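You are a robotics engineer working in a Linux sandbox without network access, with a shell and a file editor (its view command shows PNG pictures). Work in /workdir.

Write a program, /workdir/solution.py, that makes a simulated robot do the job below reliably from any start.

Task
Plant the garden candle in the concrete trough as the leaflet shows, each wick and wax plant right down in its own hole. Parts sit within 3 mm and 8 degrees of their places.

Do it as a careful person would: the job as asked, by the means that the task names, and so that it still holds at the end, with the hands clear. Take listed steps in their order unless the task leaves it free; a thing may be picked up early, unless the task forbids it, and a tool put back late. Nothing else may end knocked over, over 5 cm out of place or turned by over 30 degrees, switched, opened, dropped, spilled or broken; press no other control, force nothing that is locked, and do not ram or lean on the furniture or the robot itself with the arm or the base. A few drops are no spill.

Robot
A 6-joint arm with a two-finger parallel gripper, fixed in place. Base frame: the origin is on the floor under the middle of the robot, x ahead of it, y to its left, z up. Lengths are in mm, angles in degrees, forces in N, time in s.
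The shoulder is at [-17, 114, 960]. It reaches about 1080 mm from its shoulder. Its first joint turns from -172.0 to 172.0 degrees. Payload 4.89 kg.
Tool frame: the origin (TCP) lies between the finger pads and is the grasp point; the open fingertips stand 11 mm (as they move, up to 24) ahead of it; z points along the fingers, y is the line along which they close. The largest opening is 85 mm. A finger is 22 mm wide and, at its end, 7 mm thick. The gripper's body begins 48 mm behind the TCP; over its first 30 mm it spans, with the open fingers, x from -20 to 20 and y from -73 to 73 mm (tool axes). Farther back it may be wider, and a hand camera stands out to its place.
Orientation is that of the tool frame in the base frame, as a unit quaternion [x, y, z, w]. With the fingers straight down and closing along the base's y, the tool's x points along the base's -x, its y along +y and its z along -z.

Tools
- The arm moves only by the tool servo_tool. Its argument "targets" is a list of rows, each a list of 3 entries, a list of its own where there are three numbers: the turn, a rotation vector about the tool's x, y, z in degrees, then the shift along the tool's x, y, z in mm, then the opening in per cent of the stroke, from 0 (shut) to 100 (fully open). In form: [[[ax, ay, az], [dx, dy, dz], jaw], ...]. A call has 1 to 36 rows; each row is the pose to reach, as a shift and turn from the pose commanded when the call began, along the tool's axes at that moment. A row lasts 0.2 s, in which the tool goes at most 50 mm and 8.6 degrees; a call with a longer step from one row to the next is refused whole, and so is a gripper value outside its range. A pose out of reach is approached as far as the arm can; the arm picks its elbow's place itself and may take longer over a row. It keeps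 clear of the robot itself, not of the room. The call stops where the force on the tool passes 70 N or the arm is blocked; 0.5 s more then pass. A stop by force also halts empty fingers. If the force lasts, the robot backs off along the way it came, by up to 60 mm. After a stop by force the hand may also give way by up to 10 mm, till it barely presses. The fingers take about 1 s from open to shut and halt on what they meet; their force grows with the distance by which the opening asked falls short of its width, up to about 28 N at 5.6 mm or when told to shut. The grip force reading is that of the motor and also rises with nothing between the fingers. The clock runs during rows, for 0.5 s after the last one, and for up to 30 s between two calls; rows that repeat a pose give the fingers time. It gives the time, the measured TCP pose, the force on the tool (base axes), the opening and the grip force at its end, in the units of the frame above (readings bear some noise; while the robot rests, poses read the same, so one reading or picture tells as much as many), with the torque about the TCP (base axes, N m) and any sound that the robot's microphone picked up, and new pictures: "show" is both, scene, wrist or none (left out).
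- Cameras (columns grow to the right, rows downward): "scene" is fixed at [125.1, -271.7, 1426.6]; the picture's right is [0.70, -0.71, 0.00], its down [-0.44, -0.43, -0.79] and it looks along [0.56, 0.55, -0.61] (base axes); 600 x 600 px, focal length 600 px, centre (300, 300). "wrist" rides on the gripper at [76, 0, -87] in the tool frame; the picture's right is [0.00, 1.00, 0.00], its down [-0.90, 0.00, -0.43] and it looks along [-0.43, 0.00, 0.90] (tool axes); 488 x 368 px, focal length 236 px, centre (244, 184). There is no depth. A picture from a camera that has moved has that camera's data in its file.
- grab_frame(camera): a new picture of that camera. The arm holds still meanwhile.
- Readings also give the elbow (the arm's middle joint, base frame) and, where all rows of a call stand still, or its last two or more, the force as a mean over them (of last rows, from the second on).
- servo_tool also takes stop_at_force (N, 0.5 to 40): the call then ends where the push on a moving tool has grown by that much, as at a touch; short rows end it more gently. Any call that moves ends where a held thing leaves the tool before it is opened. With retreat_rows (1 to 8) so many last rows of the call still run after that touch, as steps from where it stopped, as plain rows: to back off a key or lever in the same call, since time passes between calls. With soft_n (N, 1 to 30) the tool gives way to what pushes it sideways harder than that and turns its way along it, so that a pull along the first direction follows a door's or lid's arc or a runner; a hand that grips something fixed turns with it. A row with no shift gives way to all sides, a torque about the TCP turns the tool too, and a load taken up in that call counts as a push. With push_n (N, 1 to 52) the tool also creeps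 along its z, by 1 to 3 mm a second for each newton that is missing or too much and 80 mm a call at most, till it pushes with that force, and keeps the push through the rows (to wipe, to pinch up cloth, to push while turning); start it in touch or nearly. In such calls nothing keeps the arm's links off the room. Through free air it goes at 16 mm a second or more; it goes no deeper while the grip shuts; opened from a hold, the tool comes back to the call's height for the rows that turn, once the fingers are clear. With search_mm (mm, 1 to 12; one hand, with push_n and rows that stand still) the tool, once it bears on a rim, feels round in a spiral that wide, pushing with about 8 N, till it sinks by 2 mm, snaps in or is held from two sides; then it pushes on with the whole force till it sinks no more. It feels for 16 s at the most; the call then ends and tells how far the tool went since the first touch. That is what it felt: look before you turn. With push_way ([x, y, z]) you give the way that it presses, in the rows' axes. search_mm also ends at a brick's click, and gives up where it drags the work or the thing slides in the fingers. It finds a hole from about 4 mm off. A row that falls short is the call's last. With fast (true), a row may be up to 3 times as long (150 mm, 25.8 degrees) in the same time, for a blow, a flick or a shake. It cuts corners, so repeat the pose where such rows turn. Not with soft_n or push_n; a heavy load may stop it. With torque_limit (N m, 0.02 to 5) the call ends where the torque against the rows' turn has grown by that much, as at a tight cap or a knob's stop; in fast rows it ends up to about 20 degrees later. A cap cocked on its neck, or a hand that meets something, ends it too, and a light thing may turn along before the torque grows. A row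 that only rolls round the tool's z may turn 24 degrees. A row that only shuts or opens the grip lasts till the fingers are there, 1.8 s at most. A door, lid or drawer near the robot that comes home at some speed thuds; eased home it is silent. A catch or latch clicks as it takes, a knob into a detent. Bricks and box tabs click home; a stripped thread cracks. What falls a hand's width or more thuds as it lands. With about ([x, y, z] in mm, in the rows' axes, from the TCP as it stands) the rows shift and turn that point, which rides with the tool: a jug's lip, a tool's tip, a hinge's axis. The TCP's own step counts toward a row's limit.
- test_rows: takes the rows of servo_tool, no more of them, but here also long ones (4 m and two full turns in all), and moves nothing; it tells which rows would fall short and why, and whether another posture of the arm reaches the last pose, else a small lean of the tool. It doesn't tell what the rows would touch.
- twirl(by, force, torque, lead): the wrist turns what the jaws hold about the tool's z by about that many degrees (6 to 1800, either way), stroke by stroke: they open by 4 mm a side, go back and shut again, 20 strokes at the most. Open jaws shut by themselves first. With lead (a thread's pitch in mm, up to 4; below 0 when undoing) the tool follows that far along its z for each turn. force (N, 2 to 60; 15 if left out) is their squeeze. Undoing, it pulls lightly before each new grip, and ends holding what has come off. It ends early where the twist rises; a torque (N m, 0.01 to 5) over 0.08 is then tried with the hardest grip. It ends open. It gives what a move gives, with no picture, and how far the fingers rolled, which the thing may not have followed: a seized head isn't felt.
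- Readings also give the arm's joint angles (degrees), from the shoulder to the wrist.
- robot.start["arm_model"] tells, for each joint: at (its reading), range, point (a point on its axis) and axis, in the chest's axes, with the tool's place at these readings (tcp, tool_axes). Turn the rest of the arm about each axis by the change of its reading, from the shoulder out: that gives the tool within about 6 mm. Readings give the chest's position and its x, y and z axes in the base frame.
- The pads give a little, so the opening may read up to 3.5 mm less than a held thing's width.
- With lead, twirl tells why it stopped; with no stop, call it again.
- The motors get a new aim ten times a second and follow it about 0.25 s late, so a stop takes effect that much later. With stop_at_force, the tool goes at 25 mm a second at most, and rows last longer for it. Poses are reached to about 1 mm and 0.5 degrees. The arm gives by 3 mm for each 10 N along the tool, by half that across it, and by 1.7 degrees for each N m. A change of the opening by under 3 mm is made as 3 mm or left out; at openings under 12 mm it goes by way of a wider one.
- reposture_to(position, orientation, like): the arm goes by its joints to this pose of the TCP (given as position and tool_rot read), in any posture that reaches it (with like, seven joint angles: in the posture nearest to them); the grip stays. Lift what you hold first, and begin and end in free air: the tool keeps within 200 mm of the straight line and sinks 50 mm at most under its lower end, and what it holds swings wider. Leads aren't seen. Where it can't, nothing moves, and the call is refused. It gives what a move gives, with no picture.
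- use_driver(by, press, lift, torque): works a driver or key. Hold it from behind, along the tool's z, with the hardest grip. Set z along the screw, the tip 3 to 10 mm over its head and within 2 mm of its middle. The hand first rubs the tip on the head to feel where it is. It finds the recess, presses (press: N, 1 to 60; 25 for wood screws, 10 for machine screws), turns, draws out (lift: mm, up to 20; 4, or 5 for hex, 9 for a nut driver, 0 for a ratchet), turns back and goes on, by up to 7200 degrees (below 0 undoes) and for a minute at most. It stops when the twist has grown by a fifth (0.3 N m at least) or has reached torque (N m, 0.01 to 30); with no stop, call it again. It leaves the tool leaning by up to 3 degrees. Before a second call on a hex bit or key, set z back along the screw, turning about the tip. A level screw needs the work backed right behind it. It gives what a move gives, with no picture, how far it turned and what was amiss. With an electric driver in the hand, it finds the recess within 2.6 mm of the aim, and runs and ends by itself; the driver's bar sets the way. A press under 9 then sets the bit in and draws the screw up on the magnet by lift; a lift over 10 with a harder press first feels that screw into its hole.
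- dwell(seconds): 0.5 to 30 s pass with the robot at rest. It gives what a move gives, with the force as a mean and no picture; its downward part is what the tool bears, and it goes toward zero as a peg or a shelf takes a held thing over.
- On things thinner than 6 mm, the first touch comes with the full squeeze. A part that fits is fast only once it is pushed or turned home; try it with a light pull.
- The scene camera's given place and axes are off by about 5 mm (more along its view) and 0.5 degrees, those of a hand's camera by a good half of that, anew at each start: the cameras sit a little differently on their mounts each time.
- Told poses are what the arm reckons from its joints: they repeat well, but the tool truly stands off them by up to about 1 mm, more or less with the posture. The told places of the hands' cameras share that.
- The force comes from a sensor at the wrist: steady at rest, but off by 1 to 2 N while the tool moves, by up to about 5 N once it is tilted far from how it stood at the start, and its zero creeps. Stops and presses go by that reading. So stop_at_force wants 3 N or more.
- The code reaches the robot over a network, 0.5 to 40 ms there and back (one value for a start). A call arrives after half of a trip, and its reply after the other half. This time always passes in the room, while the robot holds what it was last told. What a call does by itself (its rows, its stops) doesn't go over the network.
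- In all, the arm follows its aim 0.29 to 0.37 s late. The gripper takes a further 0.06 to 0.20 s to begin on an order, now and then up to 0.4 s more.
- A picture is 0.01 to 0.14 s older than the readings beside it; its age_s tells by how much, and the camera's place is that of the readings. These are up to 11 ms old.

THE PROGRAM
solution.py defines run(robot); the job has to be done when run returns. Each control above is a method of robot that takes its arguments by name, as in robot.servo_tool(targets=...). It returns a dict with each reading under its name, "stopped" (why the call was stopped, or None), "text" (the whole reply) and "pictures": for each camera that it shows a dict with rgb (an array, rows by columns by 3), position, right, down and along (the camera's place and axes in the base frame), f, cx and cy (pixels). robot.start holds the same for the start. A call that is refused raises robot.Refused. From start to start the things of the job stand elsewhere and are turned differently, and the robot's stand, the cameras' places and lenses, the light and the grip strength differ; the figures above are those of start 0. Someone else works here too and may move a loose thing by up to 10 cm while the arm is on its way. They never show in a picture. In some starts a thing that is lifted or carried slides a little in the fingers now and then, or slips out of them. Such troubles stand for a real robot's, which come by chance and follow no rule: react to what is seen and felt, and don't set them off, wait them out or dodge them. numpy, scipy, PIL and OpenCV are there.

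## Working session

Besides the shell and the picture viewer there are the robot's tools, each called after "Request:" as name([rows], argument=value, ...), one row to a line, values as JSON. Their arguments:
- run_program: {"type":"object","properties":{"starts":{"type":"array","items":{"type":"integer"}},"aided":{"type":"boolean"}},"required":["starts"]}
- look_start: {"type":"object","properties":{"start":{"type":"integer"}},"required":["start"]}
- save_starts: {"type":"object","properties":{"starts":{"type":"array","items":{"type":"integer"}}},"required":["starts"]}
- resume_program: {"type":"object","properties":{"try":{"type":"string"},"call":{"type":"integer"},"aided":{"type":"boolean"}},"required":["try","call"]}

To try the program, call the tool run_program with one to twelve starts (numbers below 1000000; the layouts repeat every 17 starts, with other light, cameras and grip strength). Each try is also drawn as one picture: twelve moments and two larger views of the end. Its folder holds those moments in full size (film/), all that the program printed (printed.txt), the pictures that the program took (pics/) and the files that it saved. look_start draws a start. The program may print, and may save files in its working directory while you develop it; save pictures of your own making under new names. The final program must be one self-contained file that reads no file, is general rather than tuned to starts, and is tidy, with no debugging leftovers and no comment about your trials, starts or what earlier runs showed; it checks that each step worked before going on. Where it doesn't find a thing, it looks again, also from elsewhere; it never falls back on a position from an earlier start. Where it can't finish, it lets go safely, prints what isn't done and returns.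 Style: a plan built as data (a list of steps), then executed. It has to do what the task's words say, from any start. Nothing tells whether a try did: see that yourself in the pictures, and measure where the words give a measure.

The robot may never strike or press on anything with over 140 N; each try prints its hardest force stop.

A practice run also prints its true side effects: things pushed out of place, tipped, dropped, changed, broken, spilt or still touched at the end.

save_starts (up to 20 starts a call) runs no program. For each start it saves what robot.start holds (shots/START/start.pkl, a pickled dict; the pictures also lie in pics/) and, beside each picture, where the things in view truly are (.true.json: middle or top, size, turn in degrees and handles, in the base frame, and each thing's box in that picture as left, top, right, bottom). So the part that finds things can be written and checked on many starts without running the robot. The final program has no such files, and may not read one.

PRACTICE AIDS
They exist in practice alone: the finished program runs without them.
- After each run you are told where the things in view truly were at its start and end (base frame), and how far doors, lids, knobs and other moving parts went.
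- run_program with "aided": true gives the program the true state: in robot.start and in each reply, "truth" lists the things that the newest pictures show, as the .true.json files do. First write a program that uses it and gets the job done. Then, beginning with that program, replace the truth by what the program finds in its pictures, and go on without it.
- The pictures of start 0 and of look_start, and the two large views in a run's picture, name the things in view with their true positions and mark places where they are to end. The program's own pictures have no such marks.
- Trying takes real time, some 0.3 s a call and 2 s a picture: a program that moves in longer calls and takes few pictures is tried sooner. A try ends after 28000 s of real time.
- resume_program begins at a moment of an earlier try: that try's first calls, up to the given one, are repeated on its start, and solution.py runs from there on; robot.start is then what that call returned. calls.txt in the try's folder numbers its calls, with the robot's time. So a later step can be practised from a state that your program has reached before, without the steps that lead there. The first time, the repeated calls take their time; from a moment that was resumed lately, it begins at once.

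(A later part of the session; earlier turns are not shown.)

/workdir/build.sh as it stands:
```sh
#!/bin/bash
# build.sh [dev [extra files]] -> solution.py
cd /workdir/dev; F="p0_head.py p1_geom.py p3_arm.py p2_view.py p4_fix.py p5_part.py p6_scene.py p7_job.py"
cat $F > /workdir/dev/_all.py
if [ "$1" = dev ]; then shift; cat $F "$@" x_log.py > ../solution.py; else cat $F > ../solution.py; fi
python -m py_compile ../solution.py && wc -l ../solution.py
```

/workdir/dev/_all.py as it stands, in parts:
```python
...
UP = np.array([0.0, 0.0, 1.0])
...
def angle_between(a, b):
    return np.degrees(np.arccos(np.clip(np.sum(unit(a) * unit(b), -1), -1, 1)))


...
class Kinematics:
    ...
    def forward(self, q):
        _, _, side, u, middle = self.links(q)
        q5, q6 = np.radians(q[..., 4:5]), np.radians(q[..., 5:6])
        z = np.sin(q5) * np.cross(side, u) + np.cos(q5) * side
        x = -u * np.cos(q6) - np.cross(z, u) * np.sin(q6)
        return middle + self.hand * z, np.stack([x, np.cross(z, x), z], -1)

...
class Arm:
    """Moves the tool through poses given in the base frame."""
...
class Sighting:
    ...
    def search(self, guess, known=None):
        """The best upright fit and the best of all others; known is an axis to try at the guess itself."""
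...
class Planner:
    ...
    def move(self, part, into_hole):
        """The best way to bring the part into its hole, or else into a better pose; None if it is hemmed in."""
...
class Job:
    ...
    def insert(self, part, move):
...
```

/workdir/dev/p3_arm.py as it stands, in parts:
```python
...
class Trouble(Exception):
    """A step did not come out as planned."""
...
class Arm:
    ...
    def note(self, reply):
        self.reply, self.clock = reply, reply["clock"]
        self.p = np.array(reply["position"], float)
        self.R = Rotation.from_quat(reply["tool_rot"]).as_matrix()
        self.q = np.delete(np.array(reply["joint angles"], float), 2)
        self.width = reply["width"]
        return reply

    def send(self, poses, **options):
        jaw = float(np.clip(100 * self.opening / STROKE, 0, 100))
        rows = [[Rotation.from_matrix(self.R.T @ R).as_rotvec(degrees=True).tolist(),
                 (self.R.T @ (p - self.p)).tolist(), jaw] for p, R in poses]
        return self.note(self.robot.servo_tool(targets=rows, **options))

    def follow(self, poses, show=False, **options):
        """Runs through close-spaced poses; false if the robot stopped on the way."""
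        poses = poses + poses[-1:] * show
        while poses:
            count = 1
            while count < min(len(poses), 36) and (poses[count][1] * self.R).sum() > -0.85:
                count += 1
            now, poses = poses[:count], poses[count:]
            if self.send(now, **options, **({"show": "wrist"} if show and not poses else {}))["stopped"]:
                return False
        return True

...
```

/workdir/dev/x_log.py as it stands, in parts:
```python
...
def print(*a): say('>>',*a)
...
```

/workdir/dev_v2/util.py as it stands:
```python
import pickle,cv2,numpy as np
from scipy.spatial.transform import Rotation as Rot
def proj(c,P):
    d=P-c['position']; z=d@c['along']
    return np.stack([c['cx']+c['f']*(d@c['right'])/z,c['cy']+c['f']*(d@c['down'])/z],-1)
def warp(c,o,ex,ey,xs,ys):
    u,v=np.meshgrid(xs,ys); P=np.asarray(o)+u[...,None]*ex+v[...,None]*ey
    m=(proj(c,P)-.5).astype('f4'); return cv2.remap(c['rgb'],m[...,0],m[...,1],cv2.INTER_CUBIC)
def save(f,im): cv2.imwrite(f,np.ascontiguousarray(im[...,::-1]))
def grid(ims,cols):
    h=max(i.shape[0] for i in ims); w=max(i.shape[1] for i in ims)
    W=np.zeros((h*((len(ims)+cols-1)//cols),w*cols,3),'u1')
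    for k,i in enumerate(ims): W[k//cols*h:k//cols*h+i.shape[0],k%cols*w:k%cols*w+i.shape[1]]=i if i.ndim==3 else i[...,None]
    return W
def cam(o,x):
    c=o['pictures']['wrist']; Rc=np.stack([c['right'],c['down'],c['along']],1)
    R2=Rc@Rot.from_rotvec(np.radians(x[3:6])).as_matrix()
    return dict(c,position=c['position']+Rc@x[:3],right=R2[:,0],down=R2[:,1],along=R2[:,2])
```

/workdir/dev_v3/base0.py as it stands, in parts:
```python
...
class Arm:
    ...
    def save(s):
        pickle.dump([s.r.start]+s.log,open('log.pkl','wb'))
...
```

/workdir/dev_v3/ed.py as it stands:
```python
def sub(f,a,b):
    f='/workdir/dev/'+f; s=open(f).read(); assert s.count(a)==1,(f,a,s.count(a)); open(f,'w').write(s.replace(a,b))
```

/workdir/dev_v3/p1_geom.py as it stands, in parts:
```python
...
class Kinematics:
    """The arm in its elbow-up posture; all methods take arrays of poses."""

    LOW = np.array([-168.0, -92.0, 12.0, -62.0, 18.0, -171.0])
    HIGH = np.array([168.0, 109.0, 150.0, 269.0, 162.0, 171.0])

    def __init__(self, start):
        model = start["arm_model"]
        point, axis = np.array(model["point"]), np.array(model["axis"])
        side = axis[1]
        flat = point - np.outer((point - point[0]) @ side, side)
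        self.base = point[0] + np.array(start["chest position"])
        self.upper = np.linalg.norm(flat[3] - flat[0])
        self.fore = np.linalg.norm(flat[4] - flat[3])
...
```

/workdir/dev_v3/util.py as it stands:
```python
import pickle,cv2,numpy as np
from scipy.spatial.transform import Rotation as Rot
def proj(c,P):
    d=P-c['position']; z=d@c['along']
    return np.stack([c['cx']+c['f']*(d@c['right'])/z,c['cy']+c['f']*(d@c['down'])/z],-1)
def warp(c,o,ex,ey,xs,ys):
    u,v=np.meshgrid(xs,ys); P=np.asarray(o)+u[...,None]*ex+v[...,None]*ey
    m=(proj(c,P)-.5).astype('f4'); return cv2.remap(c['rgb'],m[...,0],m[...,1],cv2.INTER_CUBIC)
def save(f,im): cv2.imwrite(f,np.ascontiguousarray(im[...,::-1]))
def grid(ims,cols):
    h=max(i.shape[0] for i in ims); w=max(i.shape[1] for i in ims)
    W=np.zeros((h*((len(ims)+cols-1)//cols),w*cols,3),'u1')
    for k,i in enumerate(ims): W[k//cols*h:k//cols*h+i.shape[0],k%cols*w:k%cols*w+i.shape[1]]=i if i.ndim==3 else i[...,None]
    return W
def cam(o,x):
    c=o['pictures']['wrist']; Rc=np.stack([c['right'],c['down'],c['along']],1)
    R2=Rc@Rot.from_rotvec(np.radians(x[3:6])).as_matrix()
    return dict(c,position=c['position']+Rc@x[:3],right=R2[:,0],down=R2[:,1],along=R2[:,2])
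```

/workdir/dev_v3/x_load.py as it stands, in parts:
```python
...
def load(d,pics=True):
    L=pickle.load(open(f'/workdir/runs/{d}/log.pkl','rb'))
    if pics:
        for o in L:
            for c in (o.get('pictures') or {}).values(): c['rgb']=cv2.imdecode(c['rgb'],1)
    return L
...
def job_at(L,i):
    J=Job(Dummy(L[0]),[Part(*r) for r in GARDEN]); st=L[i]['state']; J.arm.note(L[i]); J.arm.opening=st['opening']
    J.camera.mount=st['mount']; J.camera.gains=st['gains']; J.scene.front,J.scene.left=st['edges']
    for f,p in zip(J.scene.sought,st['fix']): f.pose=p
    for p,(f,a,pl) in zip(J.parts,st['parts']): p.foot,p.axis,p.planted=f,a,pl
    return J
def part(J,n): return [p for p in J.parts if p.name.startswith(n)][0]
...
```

View /tmp/a.png

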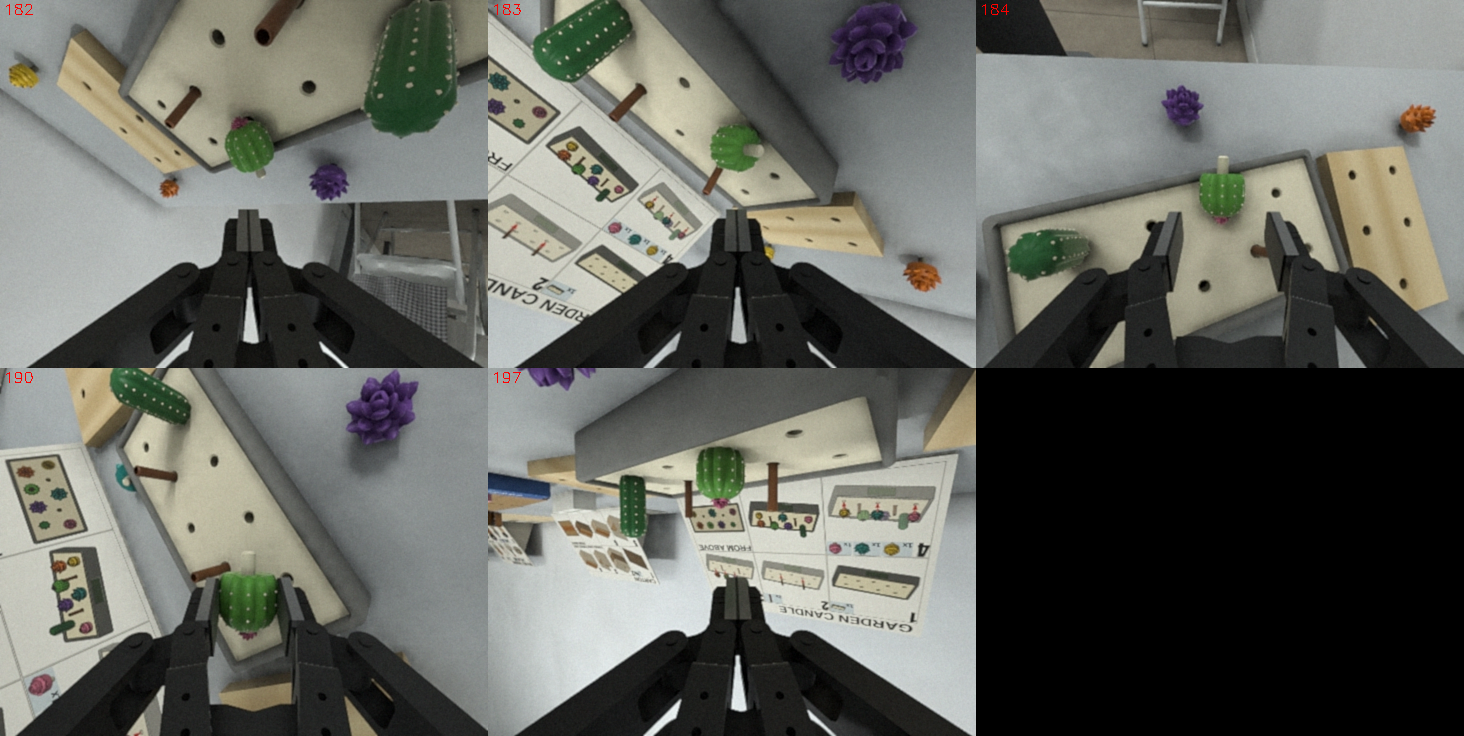

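```bash
cd /workdir && export OMP_NUM_THREADS=1 && python - <<'EOF'
exec(open('/workdir/dev/x_load.py').read())
L=load('019_start29',False)
for i in (194,196,197,198):
    print(i,L[i]['text'][:900],'\n',L[i]['joint angles'],L[i]['stopped'],'\n')
EOF
sed -n 196,200p runs/019_start29/calls.txt | cut -c1-1500
```

```text
194 clock: 560.8
position: [499.7, 333.9, 799.5]
tool_rot: [0.216, 0.8, -0.145, 0.54]
ft_force: [-3.9, 1.3, 13.5]
mean force: [-3.38, 1.74, 12.29]
torque: [-0.41, -0.1, -0.16]
width: 34.0
finger_force: 23.8
joint angles: [46.0, 51.6, 0.0, 117.7, 199.9, 154.1, 56.6]
elbow: [286.0, 244.0, 1223.9]
joints allow a turn about the tool's z of: [120.0, -230.0]
chest position: [-0.2, -0.0, 960.1]
chest axes: [[1.0, 0.0, 0.0003], [0.0, 1.0, 0.0001], [-0.0003, -0.0001, 1.0]] 
 [46.0, 51.6, 0.0, 117.7, 199.9, 154.1, 56.6] None 

196 clock: 563.9
position: [463.6, 353.6, 811.5]
tool_rot: [0.214, 0.804, -0.144, 0.537]
ft_force: [-0.5, 1.5, -0.5]
torque: [-0.21, -0.1, -0.18]
width: 42.8
finger_force: 0.0
joint angles: [50.5, 47.2, 0.0, 119.8, 188.8, 155.7, 66.2]
elbow: [253.1, 245.0, 1249.0]
joints allow a turn about the tool's z of: [110.0, -240.0]
chest position: [0.1, 0.1, 960.1]
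chest axes: [[1.0, 0.0, 0.0], [0.0, 1.0, 0.0], [0.0, 0.0, 1.0]] 
 [50.5, 47.2, 0.0, 119.8, 188.8, 155.7, 66.2] None 

197 clock: 565.2
position: [470.4, 361.8, 878.5]
tool_rot: [0.213, 0.803, -0.144, 0.537]
ft_force: [-0.9, 1.4, -0.2]
torque: [-0.19, -0.09, -0.14]
width: 0.0
finger_force: 17.4
joint angles: [50.5, 37.8, 0.0, 119.7, 179.4, 155.7, 66.1]
elbow: [220.1, 205.0, 1296.0]
out of reach, approached as far as the arm can: row 3 (row 3: the arm would meet the robot's body; short by 22.0 mm and 0.0 degrees)
joints allow a turn about the tool's z of: [110.0, -240.0]
chest position: [0.1, 0.1, 960.1]
chest axes: [[1.0, 0.0, 0.0], [0.0, 1.0, 0.0], [0.0, 0.0, 1.0]] 
 [50.5, 37.8, 0.0, 119.7, 179.4, 155.7, 66.1] None 

198 clock: 570.1
position: [514.4, 325.5, 853.9]
tool_rot: [0.924, 0.382, -0.001, -0.003]
ft_force: [-0.4, 0.2, -0.7]
torque: [-0.04, -0.05, 0.01]
width: 0.0
finger_force: 17.8
joint angles: [21.6, 20.7, 0.0, 111.1, 131.7, 89.7, 156.7]
elbow: [197.0, 62.0, 1356.9]
joints allow a turn about the tool's z of: [10.0, -330.0]
chest position: [0.1, 0.1, 960.1]
chest axes: [[1.0, 0.0, 0.0], [0.0, 1.0, 0.0], [0.0, 0.0, 1.0]] 
 [21.6, 20.7, 0.0, 111.1, 131.7, 89.7, 156.7] None 

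196 563.9 s servo_tool
197 565.2 s servo_tool
198 570.1 s servo_tool
199 572.6 s servo_tool
200 574.9 s servo_tool
```

```bash
cd /workdir && export OMP_NUM_THREADS=1 && python - <<'EOF'
exec(open('/workdir/dev/x_load.py').read())
import collections
keys=collections.Counter(); n=0
for d in sorted(glob.glob('/workdir/runs/01[0-9]*')):
    d=os.path.basename(d)
    if not os.path.exists(f'/workdir/runs/{d}/log.pkl'): continue
    L=load(d,False); n+=1
    for i,o in enumerate(L[1:],1):
        for k in o: keys[k]+=1
        for l in o.get('text','').split('\n'):
            if 'out of reach' in l or 'short' in l: print(d,i,o['tag'].split('/')[-2:],o['joint angles'],o['position'],l[45:230])
print(n,keys)
EOF
```

```text
019_start29 197 ['press_home', 'reach_over'] [50.5, 37.8, 0.0, 119.7, 179.4, 155.7, 66.1] [470.4, 361.8, 878.5] n: row 3 (row 3: the arm would meet the robot's body; short by 22.0 mm and 0.0 degrees)
52 Counter({'stopped': 14724, 'text': 14724, 'truth': 14724, 'pictures': 14724, 'tag': 14724, 'part': 14724, 'args': 14724, 'state': 14723, 'clock': 14721, 'position': 14721, 'tool_rot': 14721, 'ft_force': 14721, 'torque': 14721, 'width': 14721, 'finger_force': 14721, 'joint angles': 14721, 'elbow': 14721, "joints allow a turn about the tool's z of": 14721, 'chest position': 14721, 'chest axes': 14721, 'mean force': 2837, 'stopped in row 9': 353, 'hardest press of base, trunk or arm so far': 248, 'stops so far': 246, 'stopped in row 10': 186, 'stopped in row 13': 39, 'stopped in row 11': 35, 'stopped in row 8': 28, 'the tool went since the first touch': 27, 'stopped in row 3': 27, 'heard': 20, 'stopped in row 7': 12, 'stopped in row 14': 10, 'stopped in row 12': 8, 'stopped in row 5': 4, 'stopped in row 4': 3, 'taken': 3, 'stopped in row 6': 2, 'the forearm leant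 on something, up to 81 N': 2, 'stopped in row 2': 2, 'stopped in row 1': 1, 'the forearm leant on something, up to 42 N': 1, 'the forearm leant on something, up to 8 N': 1, 'the forearm leant on something, up to 79 N': 1, 'the forearm leant on something, up to 107 N': 1, 'the forearm leant on something, up to 15 N': 1, 'the forearm leant on something, up to 36 N': 1, 'the forearm leant on something, up to 82 N': 1, 'the forearm leant on something, up to 75 N': 1, 'the forearm leant on something, up to 118 N': 1, 'out of reach, approached as far as the arm can': 1})
```

```bash
cd /workdir; ls dev; ls runs | head -30
```

```text
_all.py
base0.py
e1.py
e2.py
e3.py
e4.py
e5.py
e_block.py
e_drag.py
ed.py
mk_cases.py
mont.py
moves.py
p0_head.py
p1_geom.py
p2_view.py
p3_arm.py
p4_fix.py
p5_part.py
p6_scene.py
p7_job.py
rep.py
t_bundle.py
t_cal.py
t_cal2.py
t_cases.py
t_col.py
t_col2.py
t_exam.py
t_fix.py
t_over.py
t_part.py
t_prof.py
t_prof2.py
util.py
verify.py
x_drop.py
x_load.py
x_log.py
x_off.py
x_resume.py
x_world.py
002_start1
003_start0
005_start9
006_start5
007_start5
008_start0
008_start10
008_start11
008_start12
008_start13
008_start15
008_start16
008_start2
008_start3
008_start7
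008_start8
008_start9
009_start13
009_start5
010_start0
010_start10
010_start11
010_start12
010_start14
010_start15
010_start16
010_start2
010_start3
010_start7
010_start8
```

```bash
cd /workdir
cat > dev/e_self.py <<'EOF'


import pickle
def run(robot):
    arm=Arm(robot); kin=arm.kin
    rng=np.random.default_rng(int(abs(robot.start['pictures']['wrist']['rgb'].astype(int).sum()))%100000)
    out=[]; n=0
    while n<700:
        q=rng.uniform([-20,0,60,40,18,-171],[80,90,150,269,162,171])
        if rng.random()<0.6: q[4]=rng.uniform(135,162)
        p,R=kin.forward(q)
        if not(760<p[2]<1150 and 380<p[0]<950 and angle_between(R[:,2],-UP)<85): continue
        n+=1
        Q=np.linspace(arm.q,q,25)[1:]
        P,RR=kin.forward(Q)
        rows=[[Rotation.from_matrix(arm.R.T@r).as_rotvec(degrees=True).tolist(),(arm.R.T@(x-arm.p)).tolist(),0] for x,r in zip(P,RR)]
        try: o=robot.test_rows(targets=rows); out.append((Q,o['text']))
        except robot.Refused as e: out.append((Q,'REFUSED '+str(e)))
    pickle.dump(out,open('probe.pkl','wb'))
    print('\n'*3000)
EOF
cat dev/_all.py dev/e_self.py > solution.py
```

```text
(no output)
```

Request:
run_program(starts=[0,1], aided=true)

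```text
start 0: the program ran to its end; ended at 15 s after 700 calls; force stops 0; side effects: none; picture: runs/020_start0/film.png
truly, at the start (base frame, mm): concrete candle trough middle [816.0, 220.0, 763.0], turned -95.0 degrees; tall wax cactus middle [687.0, 313.0, 775.0], turned 107.0 degrees; purple wax rosette middle [606.0, -72.0, 759.0], turned 71.0 degrees; round wax cactus middle [966.0, 495.0, 764.0], turned -84.0 degrees; orange wax rosette middle [646.0, 401.0, 759.0], turned -171.0 degrees; pink wax bloom middle [589.0, 205.0, 759.0], turned 123.0 degrees; teal wax rosette middle [745.0, -61.0, 756.0], turned -35.0 degrees; yellow wax bloom middle [659.0, 195.0, 759.0], turned -174.0 degrees; wooden tube wick middle [733.0, 532.0, 771.0], turned -84.0 degrees; wooden tube wick middle [739.0, 475.0, 771.0], turned -84.0 degrees; plant board middle [736.0, 504.0, 750.0], turned -84.0 degrees
truly, at the end (base frame, mm): concrete candle trough middle [816.0, 220.0, 763.0], turned -95.0 degrees; tall wax cactus middle [687.0, 313.0, 775.0], turned 107.0 degrees; purple wax rosette middle [606.0, -72.0, 759.0], turned 71.0 degrees; round wax cactus middle [966.0, 495.0, 764.0], turned -84.0 degrees; orange wax rosette middle [646.0, 401.0, 759.0], turned -171.0 degrees; pink wax bloom middle [589.0, 205.0, 759.0], turned 123.0 degrees; teal wax rosette middle [745.0, -61.0, 756.0], turned -35.0 degrees; yellow wax bloom middle [659.0, 195.0, 759.0], turned -174.0 degrees; wooden tube wick middle [733.0, 532.0, 771.0], turned -84.0 degrees; wooden tube wick middle [739.0, 475.0, 771.0], turned -84.0 degrees; plant board middle [736.0, 504.0, 750.0], turned -84.0 degrees

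start 1: the program ran to its end; ended at 10 s after 700 calls; force stops 0; side effects: none; picture: runs/020_start1/film.png
truly, at the start (base frame, mm): concrete candle trough middle [671.0, 257.0, 763.0], turned 88.0 degrees; tall wax cactus middle [790.0, -3.0, 775.0], turned 74.0 degrees; purple wax rosette middle [682.0, -100.0, 759.0], turned -25.0 degrees; round wax cactus middle [457.0, 259.0, 764.0], turned 101.0 degrees; orange wax rosette middle [600.0, 600.0, 759.0], turned -29.0 degrees; pink wax bloom middle [528.0, 114.0, 759.0], turned 164.0 degrees; teal wax rosette middle [530.0, 196.0, 759.0], turned 137.0 degrees; yellow wax bloom middle [499.0, 337.0, 759.0], turned 102.0 degrees; wooden tube wick middle [578.0, 495.0, 771.0], turned -90.0 degrees; wooden tube wick middle [577.0, 437.0, 771.0], turned -90.0 degrees; plant board middle [608.0, 15.0, 750.0], turned -90.0 degrees; plant board middle [578.0, 466.0, 750.0], turned -90.0 degrees; blue taper box middle [548.0, -150.0, 753.0], turned 2.0 degrees; garden candle leaflet middle [855.0, 376.0, 873.0], turned -87.0 degrees
truly, at the end (base frame, mm): concrete candle trough middle [671.0, 257.0, 763.0], turned 88.0 degrees; tall wax cactus middle [790.0, -3.0, 775.0], turned 74.0 degrees; purple wax rosette middle [682.0, -100.0, 759.0], turned -25.0 degrees; round wax cactus middle [457.0, 259.0, 764.0], turned 101.0 degrees; orange wax rosette middle [600.0, 600.0, 759.0], turned -29.0 degrees; pink wax bloom middle [528.0, 114.0, 759.0], turned 164.0 degrees; teal wax rosette middle [530.0, 196.0, 759.0], turned 137.0 degrees; yellow wax bloom middle [499.0, 337.0, 759.0], turned 102.0 degrees; wooden tube wick middle [578.0, 495.0, 771.0], turned -90.0 degrees; wooden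 tube wick middle [577.0, 437.0, 771.0], turned -90.0 degrees; plant board middle [608.0, 15.0, 750.0], turned -90.0 degrees; plant board middle [578.0, 466.0, 750.0], turned -90.0 degrees; blue taper box middle [548.0, -150.0, 753.0], turned 2.0 degrees; garden candle leaflet middle [855.0, 376.0, 873.0], turned -87.0 degrees
```

```bash
cd /workdir && export OMP_NUM_THREADS=1 && python - <<'EOF'
import pickle,collections,re,numpy as np
np.set_printoptions(linewidth=200,suppress=True,precision=0)
D=sum([pickle.load(open(f'runs/020_start{s}/probe.pkl','rb')) for s in (0,1)],[])
C=collections.Counter(re.sub(r'[-\d.]+','#',t)[:200] for Q,t in D)
for k,v in C.most_common(12): print(v,repr(k))
n=0
for Q,t in D:
    if 'body' in t and n<5: print(Q[-1],t[:600]); n+=1
EOF
```

```text
1126 'every row is in reach'
56 "would fall short: row # (row #: the arm would meet the robot's body; short by # mm and # degrees; no clear posture reaches the last pose from here; it does with the tool turned by [#, #, #] degrees ab"
50 "would fall short: row #, #, # (row #: the arm would meet the robot's body; short by # mm and # degrees; no clear posture reaches the last pose from here; it does with the tool turned by [#, #, #] degr"
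40 "would fall short: row #, # (row #: the arm would meet the robot's body; short by # mm and # degrees; no clear posture reaches the last pose from here; it does with the tool turned by [#, #, #] degrees"
38 "would fall short: row #, #, #, # (row #: the arm would meet the robot's body; short by # mm and # degrees; no clear posture reaches the last pose from here; it does with the tool turned by [#, #, #] d"
16 "would fall short: row #, #, #, #, # (row #: the arm would meet the robot's body; short by # mm and # degrees; no clear posture reaches the last pose from here; it does with the tool turned by [#, #, #"
11 'would fall short: row #, # (row #: joint # at its end (# is at the shoulder); short by # mm and # degrees; another posture of the arm reaches the last pose)'
10 'would fall short: row # (row #: joint # at its end (# is at the shoulder); short by # mm and # degrees; another posture of the arm reaches the last pose)'
6 "would fall short: row #, #, #, #, # (row #: the arm would meet the robot's body; short by # mm and # degrees; another posture of the arm reaches the last pose)"
5 'would fall short: row #, #, # (row #: joint # at its end (# is at the shoulder); short by # mm and # degrees; another posture of the arm reaches the last pose)'
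5 "would fall short: row #, # (row #: the arm would meet the robot's body; short by # mm and # degrees; another posture of the arm reaches the last pose)"
5 "would fall short: row #, #, #, # (row #: the arm would meet the robot's body; short by # mm and # degrees; another posture of the arm reaches the last pose)"
[-12.  19. 128. 123. 160. 107.] would fall short: row 24 (row 24: the arm would meet the robot's body; short by 22.0 mm and 5.0 degrees; no clear posture reaches the last pose from here; it does with the tool turned by [-1.0, 5.0, -14.0] degrees about the base axes)
[ 41.  66.  66. 159. 156.  48.] would fall short: row 21, 22, 23, 24 (row 21: the arm would meet the robot's body; short by 6.0 mm and 2.0 degrees; no clear posture reaches the last pose from here; it does with the tool turned by [8.0, 12.0, -3.0] degrees about the base axes)
[ 26.  12. 101.  94. 155. -91.] would fall short: row 24 (row 24: the arm would meet the robot's body; short by 7.0 mm and 4.0 degrees; no clear posture reaches the last pose from here; it does with the tool turned by [-14.0, -2.0, -6.0] degrees about the base axes)
[-11.  30.  83. 149. 150.  37.] would fall short: row 23, 24 (row 23: the arm would meet the robot's body; short by 11.0 mm and 2.0 degrees; no clear posture reaches the last pose from here; it does with the tool turned by [14.0, 3.0, -3.0] degrees about the base axes)
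[  58.   51.   85.  207.  161. -138.] would fall short: row 21, 22, 23, 24 (row 21: the arm would meet the robot's body; short by 11.0 mm and 8.0 degrees; no clear posture reaches the last pose from here; it does with the tool turned by [0.0, -6.0, 14.0] degrees about the base axes)
```

```bash
cd /workdir && export OMP_NUM_THREADS=1 && cat > /tmp/self.py <<'EOF'
exec(open('/workdir/dev/x_load.py').read())
import collections
D=sum([pickle.load(open(f'/workdir/runs/020_start{s}/probe.pkl','rb')) for s in (0,1)],[])
free=[];bad=[];lim=[]
for Q,t in D:
    if t.startswith('every'): free+=list(Q); continue
    m=re.search(r'\(row (\d+): ([^;]*);',t); k=int(m.group(1))-1
    free+=list(Q[:k]); (bad if 'body' in m.group(2) else lim).append(Q[k])
    if 'body' not in m.group(2) and len(lim)<6: print(Q[k],m.group(2))
free=np.array(free);bad=np.array(bad);lim=np.array(lim)
np.savez('/tmp/self.npz',free=free,bad=bad)
print(len(free),len(bad),len(lim)); print('lim q6',np.sort(np.abs(lim[:,5]))[:10], lim.min(0),lim.max(0))
W,H=900,600; ims=[]
for a,b,ra,rb in ((3,4,(40,270),(100,165)),(5,4,(-175,175),(100,165))):
    im=np.full((H,W,3),255,'u1')
    for S,c in ((free,(0,160,0)),(bad,(255,0,0))):
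        for q in S: cv2.circle(im,(int((q[a]-ra[0])/(ra[1]-ra[0])*W),int(H-(q[b]-rb[0])/(rb[1]-rb[0])*H)),2 if S is free else 3,c,-1)
    for v in range(int(ra[0]//20*20),ra[1],20): cv2.putText(im,str(v),(int((v-ra[0])/(ra[1]-ra[0])*W),H-4),0,.4,(0,0,0))
    for v in range(rb[0],rb[1],5): cv2.putText(im,str(v),(0,int(H-(v-rb[0])/(rb[1]-rb[0])*H)),0,.4,(0,0,0))
    ims.append(im)
save('/tmp/a.png',grid(ims,2))
print(bad[bad[:,4]<135])
EOF
python /tmp/self.py
```

```text
[-13.2  36.7  62.7  99.9 136.1 170. ] joint 6 at its end (1 is at the shoulder)
[  57.5   34.7   66.7   95.4  109.9 -128.8] joint 6 at its end (1 is at the shoulder)
[  46.4   20.1   84.2   63.7  137.6 -125.5] joint 6 at its end (1 is at the shoulder)
[  55.2   44.5   64.1  138.3  137.3 -144.6] joint 3 at its end (1 is at the shoulder)
[ 51.2  31.5  88.   55.3 149.7 -98.2] joint 6 at its end (1 is at the shoulder)
32851 226 48
lim q6 [ 79.1  98.2  99.8 102.9 108.8 108.9 110.7 116.  118.5 119.5] [ -19.     6.9   60.3   46.5   32.3 -164.3] [ 60.7  67.1 133.7 213.5 159.  170. ]
[[ -17.    67.9  147.9  265.6   24.1   42. ]
 [  60.9   43.4   76.4  196.   134.7 -155.7]]
```

View /tmp/a.png

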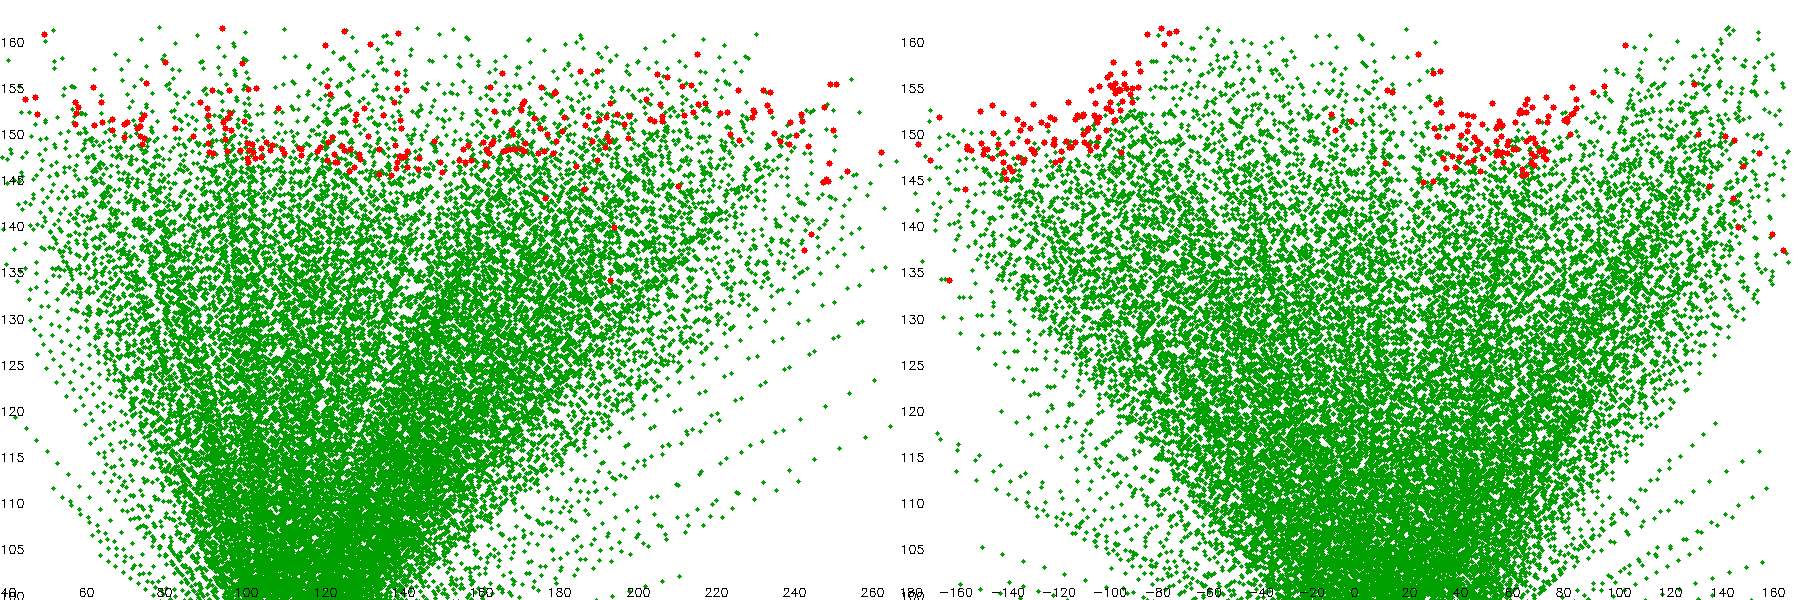

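```bash
cd /workdir && export OMP_NUM_THREADS=1 && python - <<'EOF'
exec(open('/workdir/dev/x_load.py').read())
import collections
Q=[];T=[]
for d in sorted(sum([glob.glob(f'/workdir/runs/{r}*') for r in ('014','015','018','019')],[])):
    d=os.path.basename(d)
    L=load(d,False)
    for i,o in enumerate(L[1:],1):
        if 'joint angles' in o: Q.append(np.delete(o['joint angles'],2)); T.append((d,i,o['tag'].split('/')[-1],o['part']))
Q=np.array(Q); print(len(Q)); print(np.percentile(Q,[0,0.1,1,5,50,95,99,99.9,100],axis=0))
seen=set()
for q,t in zip(Q,T):
    if q[4]>135 and (t[0],t[2],t[3]) not in seen and t[2] in('pick','insert','lay_down','look_at'): seen.add((t[0],t[2],t[3])); print(t,q)
EOF
```

```text
11004
[[ -65.8  -17.4   14.5   44.6   25.  -168.8]
 [ -54.9  -17.    18.8   55.1   29.8 -167.1]
 [ -36.1   -9.5   28.8   70.8   45.4 -154.1]
 [ -21.9   15.4   43.9   91.1   56.4 -143.7]
 [  12.6   36.7   89.8  123.9   90.     2.1]
 [  38.2   60.6  126.8  173.1  126.2  144.4]
 [  46.9   70.8  134.9  203.5  140.3  155. ]
 [  58.9   75.8  141.8  230.8  153.5  165.7]
 [  69.    82.6  149.3  241.7  155.7  166.9]]
('014_start12', 164, 'lay_down', 'teal rosette') [ 33.3  28.  130.5 133.7 146.5 -61.1]
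('014_start2', 232, 'pick', 'teal rosette') [   8.7   42.7  137.8  204.4  144.1 -118.4]
('014_start4', 76, 'insert', 'round cactus') [ 21.6  37.8 115.4 180.3 136.6  54.8]
('014_start7', 162, 'pick', 'orange rosette') [ 47.2  44.6 105.5 169.3 135.9  64.4]
('015_start0', 176, 'pick', 'purple rosette') [ 11.8  55.5  71.8  74.2 137.3 -28.9]
('015_start0', 181, 'look_at', 'purple rosette') [  8.8  40.6  78.9  71.1 137.1 -32.4]
('015_start10', 144, 'look_at', 'round cactus') [  36.2   66.1   47.8   91.3  142.6 -140.8]
('015_start10', 362, 'insert', 'pink bloom') [  31.6   44.8   96.1  157.7  140.7 -111.3]
('015_start11', 55, 'look_at', 'left wick') [  33.2   58.    61.3  101.1  143.4 -146.1]
('015_start11', 64, 'insert', 'left wick') [ 30.4  56.3  84.6 170.6 151.1  46. ]
('015_start11', 167, 'insert', 'tall cactus') [ 27.9  56.1  83.1 181.9 137.4  38.3]
('015_start13', 253, 'insert', 'pink bloom') [  37.3   51.    80.   140.9  141.8 -103. ]
('015_start14', 83, 'pick', 'purple rosette') [  -3.6   54.4   86.5  167.2  135.4 -125. ]
('015_start14', 185, 'look_at', 'yellow bloom') [ 58.9  48.5 105.6 182.1 140.7 156.9]
('015_start15', 350, 'look_at', 'teal rosette') [ 35.   26.1 134.6 166.7 137.    9.8]
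('015_start8', 100, 'insert', 'left wick') [ 33.7  58.3  57.8  86.8 145.1 124.1]
('015_start9', 148, 'look_at', 'purple rosette') [  36.7   49.    77.3  103.4  142.2 -140.2]
('018_start18', 245, 'look_at', 'teal rosette') [  32.7   37.3  100.   119.3  143.7 -146.6]
('018_start19', 73, 'look_at', 'right wick') [  26.5   33.1  101.5  124.8  143.6 -153. ]
('018_start19', 199, 'look_at', 'orange rosette') [  47.4   43.7   91.3  100.9  137.  -125.7]
('018_start19', 201, 'pick', 'orange rosette') [  44.8   38.5  121.   176.6  136.9 -113. ]
('018_start19', 280, 'pick', 'teal rosette') [   6.8   36.2  137.8  193.2  138.5 -114.9]
('018_start20', 94, 'pick', 'round cactus') [ 24.9  67.2  40.6  72.7 144.4 -48.9]
('018_start21', 235, 'look_at', 'purple rosette') [ 40.8  56.7  68.6 134.3 136.6 150.1]
('018_start21', 243, 'insert', 'purple rosette') [ 26.9  37.3 103.8 120.9 148.  -66.3]
('018_start23', 195, 'insert', 'orange rosette') [ 31.2  37.3  99.2 135.2 135.3  91.8]
('018_start28', 148, 'insert', 'tall cactus') [ 29.1  66.7  39.6  84.4 143.1  97.3]
('018_start28', 202, 'look_at', 'round cactus') [ 37.5  45.4  94.9 153.1 135.7 145.2]
('018_start29', 326, 'look_at', 'purple rosette') [  64.3   37.4  110.6  128.   143.  -143.9]
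('018_start29', 387, 'lay_down', 'teal rosette') [ 33.3  28.3 130.3 133.9 146.9 -61.3]
('018_start29', 396, 'look_at', 'teal rosette') [ 35.3  23.5 140.9 170.4 137.1   9.8]
('018_start33', 212, 'pick', 'yellow bloom') [  28.3   50.3   83.3  154.3  136.6 -117.3]
('018_start33', 246, 'look_at', 'pink bloom') [  8.   39.1 103.5 154.6 136.1 145.9]
('019_start10', 59, 'look_at', 'left wick') [  44.2   58.5   57.3   84.6  138.9 -129.5]
('019_start10', 190, 'look_at', 'purple rosette') [ 33.7  29.9 134.5 181.2 135.1 139.8]
('019_start13', 92, 'look_at', 'right wick') [  33.7   47.7   81.6  109.8  143.3 -144.8]
('019_start14', 183, 'look_at', 'yellow bloom') [ 59.1  47.9 105.7 180.9 140.3 157.6]
('019_start15', 98, 'look_at', 'round cactus') [  61.4   36.8   95.4  116.9  142.5 -145.6]
('019_start15', 308, 'insert', 'pink bloom') [ 41.8  55.4  74.4 135.3 149.7  83.7]
('019_start2', 119, 'look_at', 'orange rosette') [  25.7   34.5   93.3  123.2  139.1 -135.3]
('019_start29', 132, 'look_at', 'round cactus') [  63.7   38.9  106.2  126.2  143.1 -145.4]
('019_start29', 191, 'insert', 'round cactus') [ 45.8  45.7 119.4 195.7 153.6  56.7]
('019_start29', 258, 'lay_down', 'teal rosette') [ 31.5  28.1 131.2 135.  146.7 -61.3]
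('019_start5', 161, 'look_at', 'yellow bloom') [  35.2   46.1   83.7  108.5  143.  -142.5]
('019_start5', 248, 'look_at', 'teal rosette') [  31.2   38.6  110.2  133.   144.1 -149.3]
('019_start8', 187, 'insert', 'round cactus') [ 31.1  38.9  95.6 133.5 135.1 -88.6]
('019_start8', 246, 'look_at', 'yellow bloom') [ 36.1  73.5  35.5 123.  135.6 143. ]
('019_start8', 269, 'insert', 'yellow bloom') [ 40.4  38.6 105.2 149.8 142.3  82.3]
('019_start9', 173, 'look_at', 'purple rosette') [  58.7   58.1   67.6  112.9  144.7 -152.8]
('019_start9', 203, 'pick', 'purple rosette') [ 31.2  68.9  38.   64.5 143.7 -41.3]
```

```bash
cd /workdir/dev && export OMP_NUM_THREADS=1 && cat > /tmp/e3.py <<'EOF'
import sys; sys.path.insert(0,'/workdir/dev')
from ed import sub
sub('p1_geom.py','''    LOW = np.array([-168.0, -92.0, 12.0, -62.0, 18.0, -171.0])
    HIGH = np.array([168.0, 109.0, 150.0, 269.0, 162.0, 171.0])
''','''    # The joints' ranges, narrowed so that the hand keeps clear of the arm itself.
    LOW = np.array([-168.0, -92.0, 12.0, -62.0, 18.0, -171.0])
    HIGH = np.array([168.0, 109.0, 150.0, 245.0, 143.0, 171.0])
''')
sub('p3_arm.py','''            if self.send(now, **options, **({"show": "wrist"} if show and not poses else {}))["stopped"]:
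                return False
''','''            reply = self.send(now, **options, **({"show": "wrist"} if show and not poses else {}))
            if reply["stopped"]:
                return False
            if "out of reach" in reply["text"]:
                raise Trouble("the arm fell short of a pose")
''')
EOF
python /tmp/e3.py; cd ..; ./build.sh dev
cat > dev/t_moves.py <<'EOF'
exec(open('/workdir/dev/x_load.py').read())
NEW=Kinematics.HIGH.copy(); OLD=np.array([168.0, 109.0, 150.0, 269.0, 162.0, 171.0])
import collections; C=collections.Counter()
for d in sorted(sum([glob.glob(f'/workdir/runs/{a}*') for a in sys.argv[1:]],[])):
    d=os.path.basename(d); L=load(d,False); T=open(f'/workdir/runs/{d}/trace.txt').read().split('\n'); last=0
    for l in T:
        if l.startswith('#'): last=int(l.split()[0][1:])
        elif l.startswith('>> move') and ('tilt 0.0' not in l or 'None' not in l or 'wick' in l):
            J=job_at(L,last+1); J.arm.note(L[last]); P=part(J,L[last+1]['part']); res=[]
            if P.foot is None: continue
            for H in (OLD,NEW):
                Kinematics.HIGH=H; m=J.planner.move(P,'drift' not in l)
                res.append('DRAW' if m is None else ('rest%d'%angle_between(m.rest[1],UP) if m.rest else 'hole')+'e'*m.holds.endways)
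            C[res[0]==res[1]]+=1
            if res[0]!=res[1]: print(d,last,l[8:70],res,flush=True)
print(C)
EOF
(python dev/t_moves.py 014 015 > /tmp/m1.txt 2>&1 &  python dev/t_moves.py 018 019 > /tmp/m2.txt 2>&1; wait); cat /tmp/m1.txt /tmp/m2.txt
```

```text
1829 ../solution.py
015_start15 169 pink bloom [560.2 244.2 757.1] tilt 88.0 k 114  rest None ['hole', 'rest62']
Counter({True: 121, False: 1})
018_start29 239 orange rosette [521.8 443.6 766.9] tilt 138.0 k 137  rest 48.0 ['rest48', 'rest90']
019_start15 300 pink bloom [559.6 243.1 757.2] tilt 88.0 k 38  rest None ['hole', 'rest62']
Counter({True: 194, False: 2})
```

```bash
cd /workdir && ./build.sh && grep -n "print(\|open(\|truth\|pickle" solution.py; awk 'length>120' solution.py | wc -l; md5sum solution.py; cp solution.py dev/final_a.py
```

```text
1785 ../solution.py
1677:                print(f"{part.name}: {trouble}")
1783:            print(f"Stopped in {step.__name__}: {trouble}")
1785:    print("Not done: " + ", ".join(missing) if missing else "All wicks and plants are in their holes.")
0
4b2fdf229d527ff37ae47daafaa4bb18  solution.py
```

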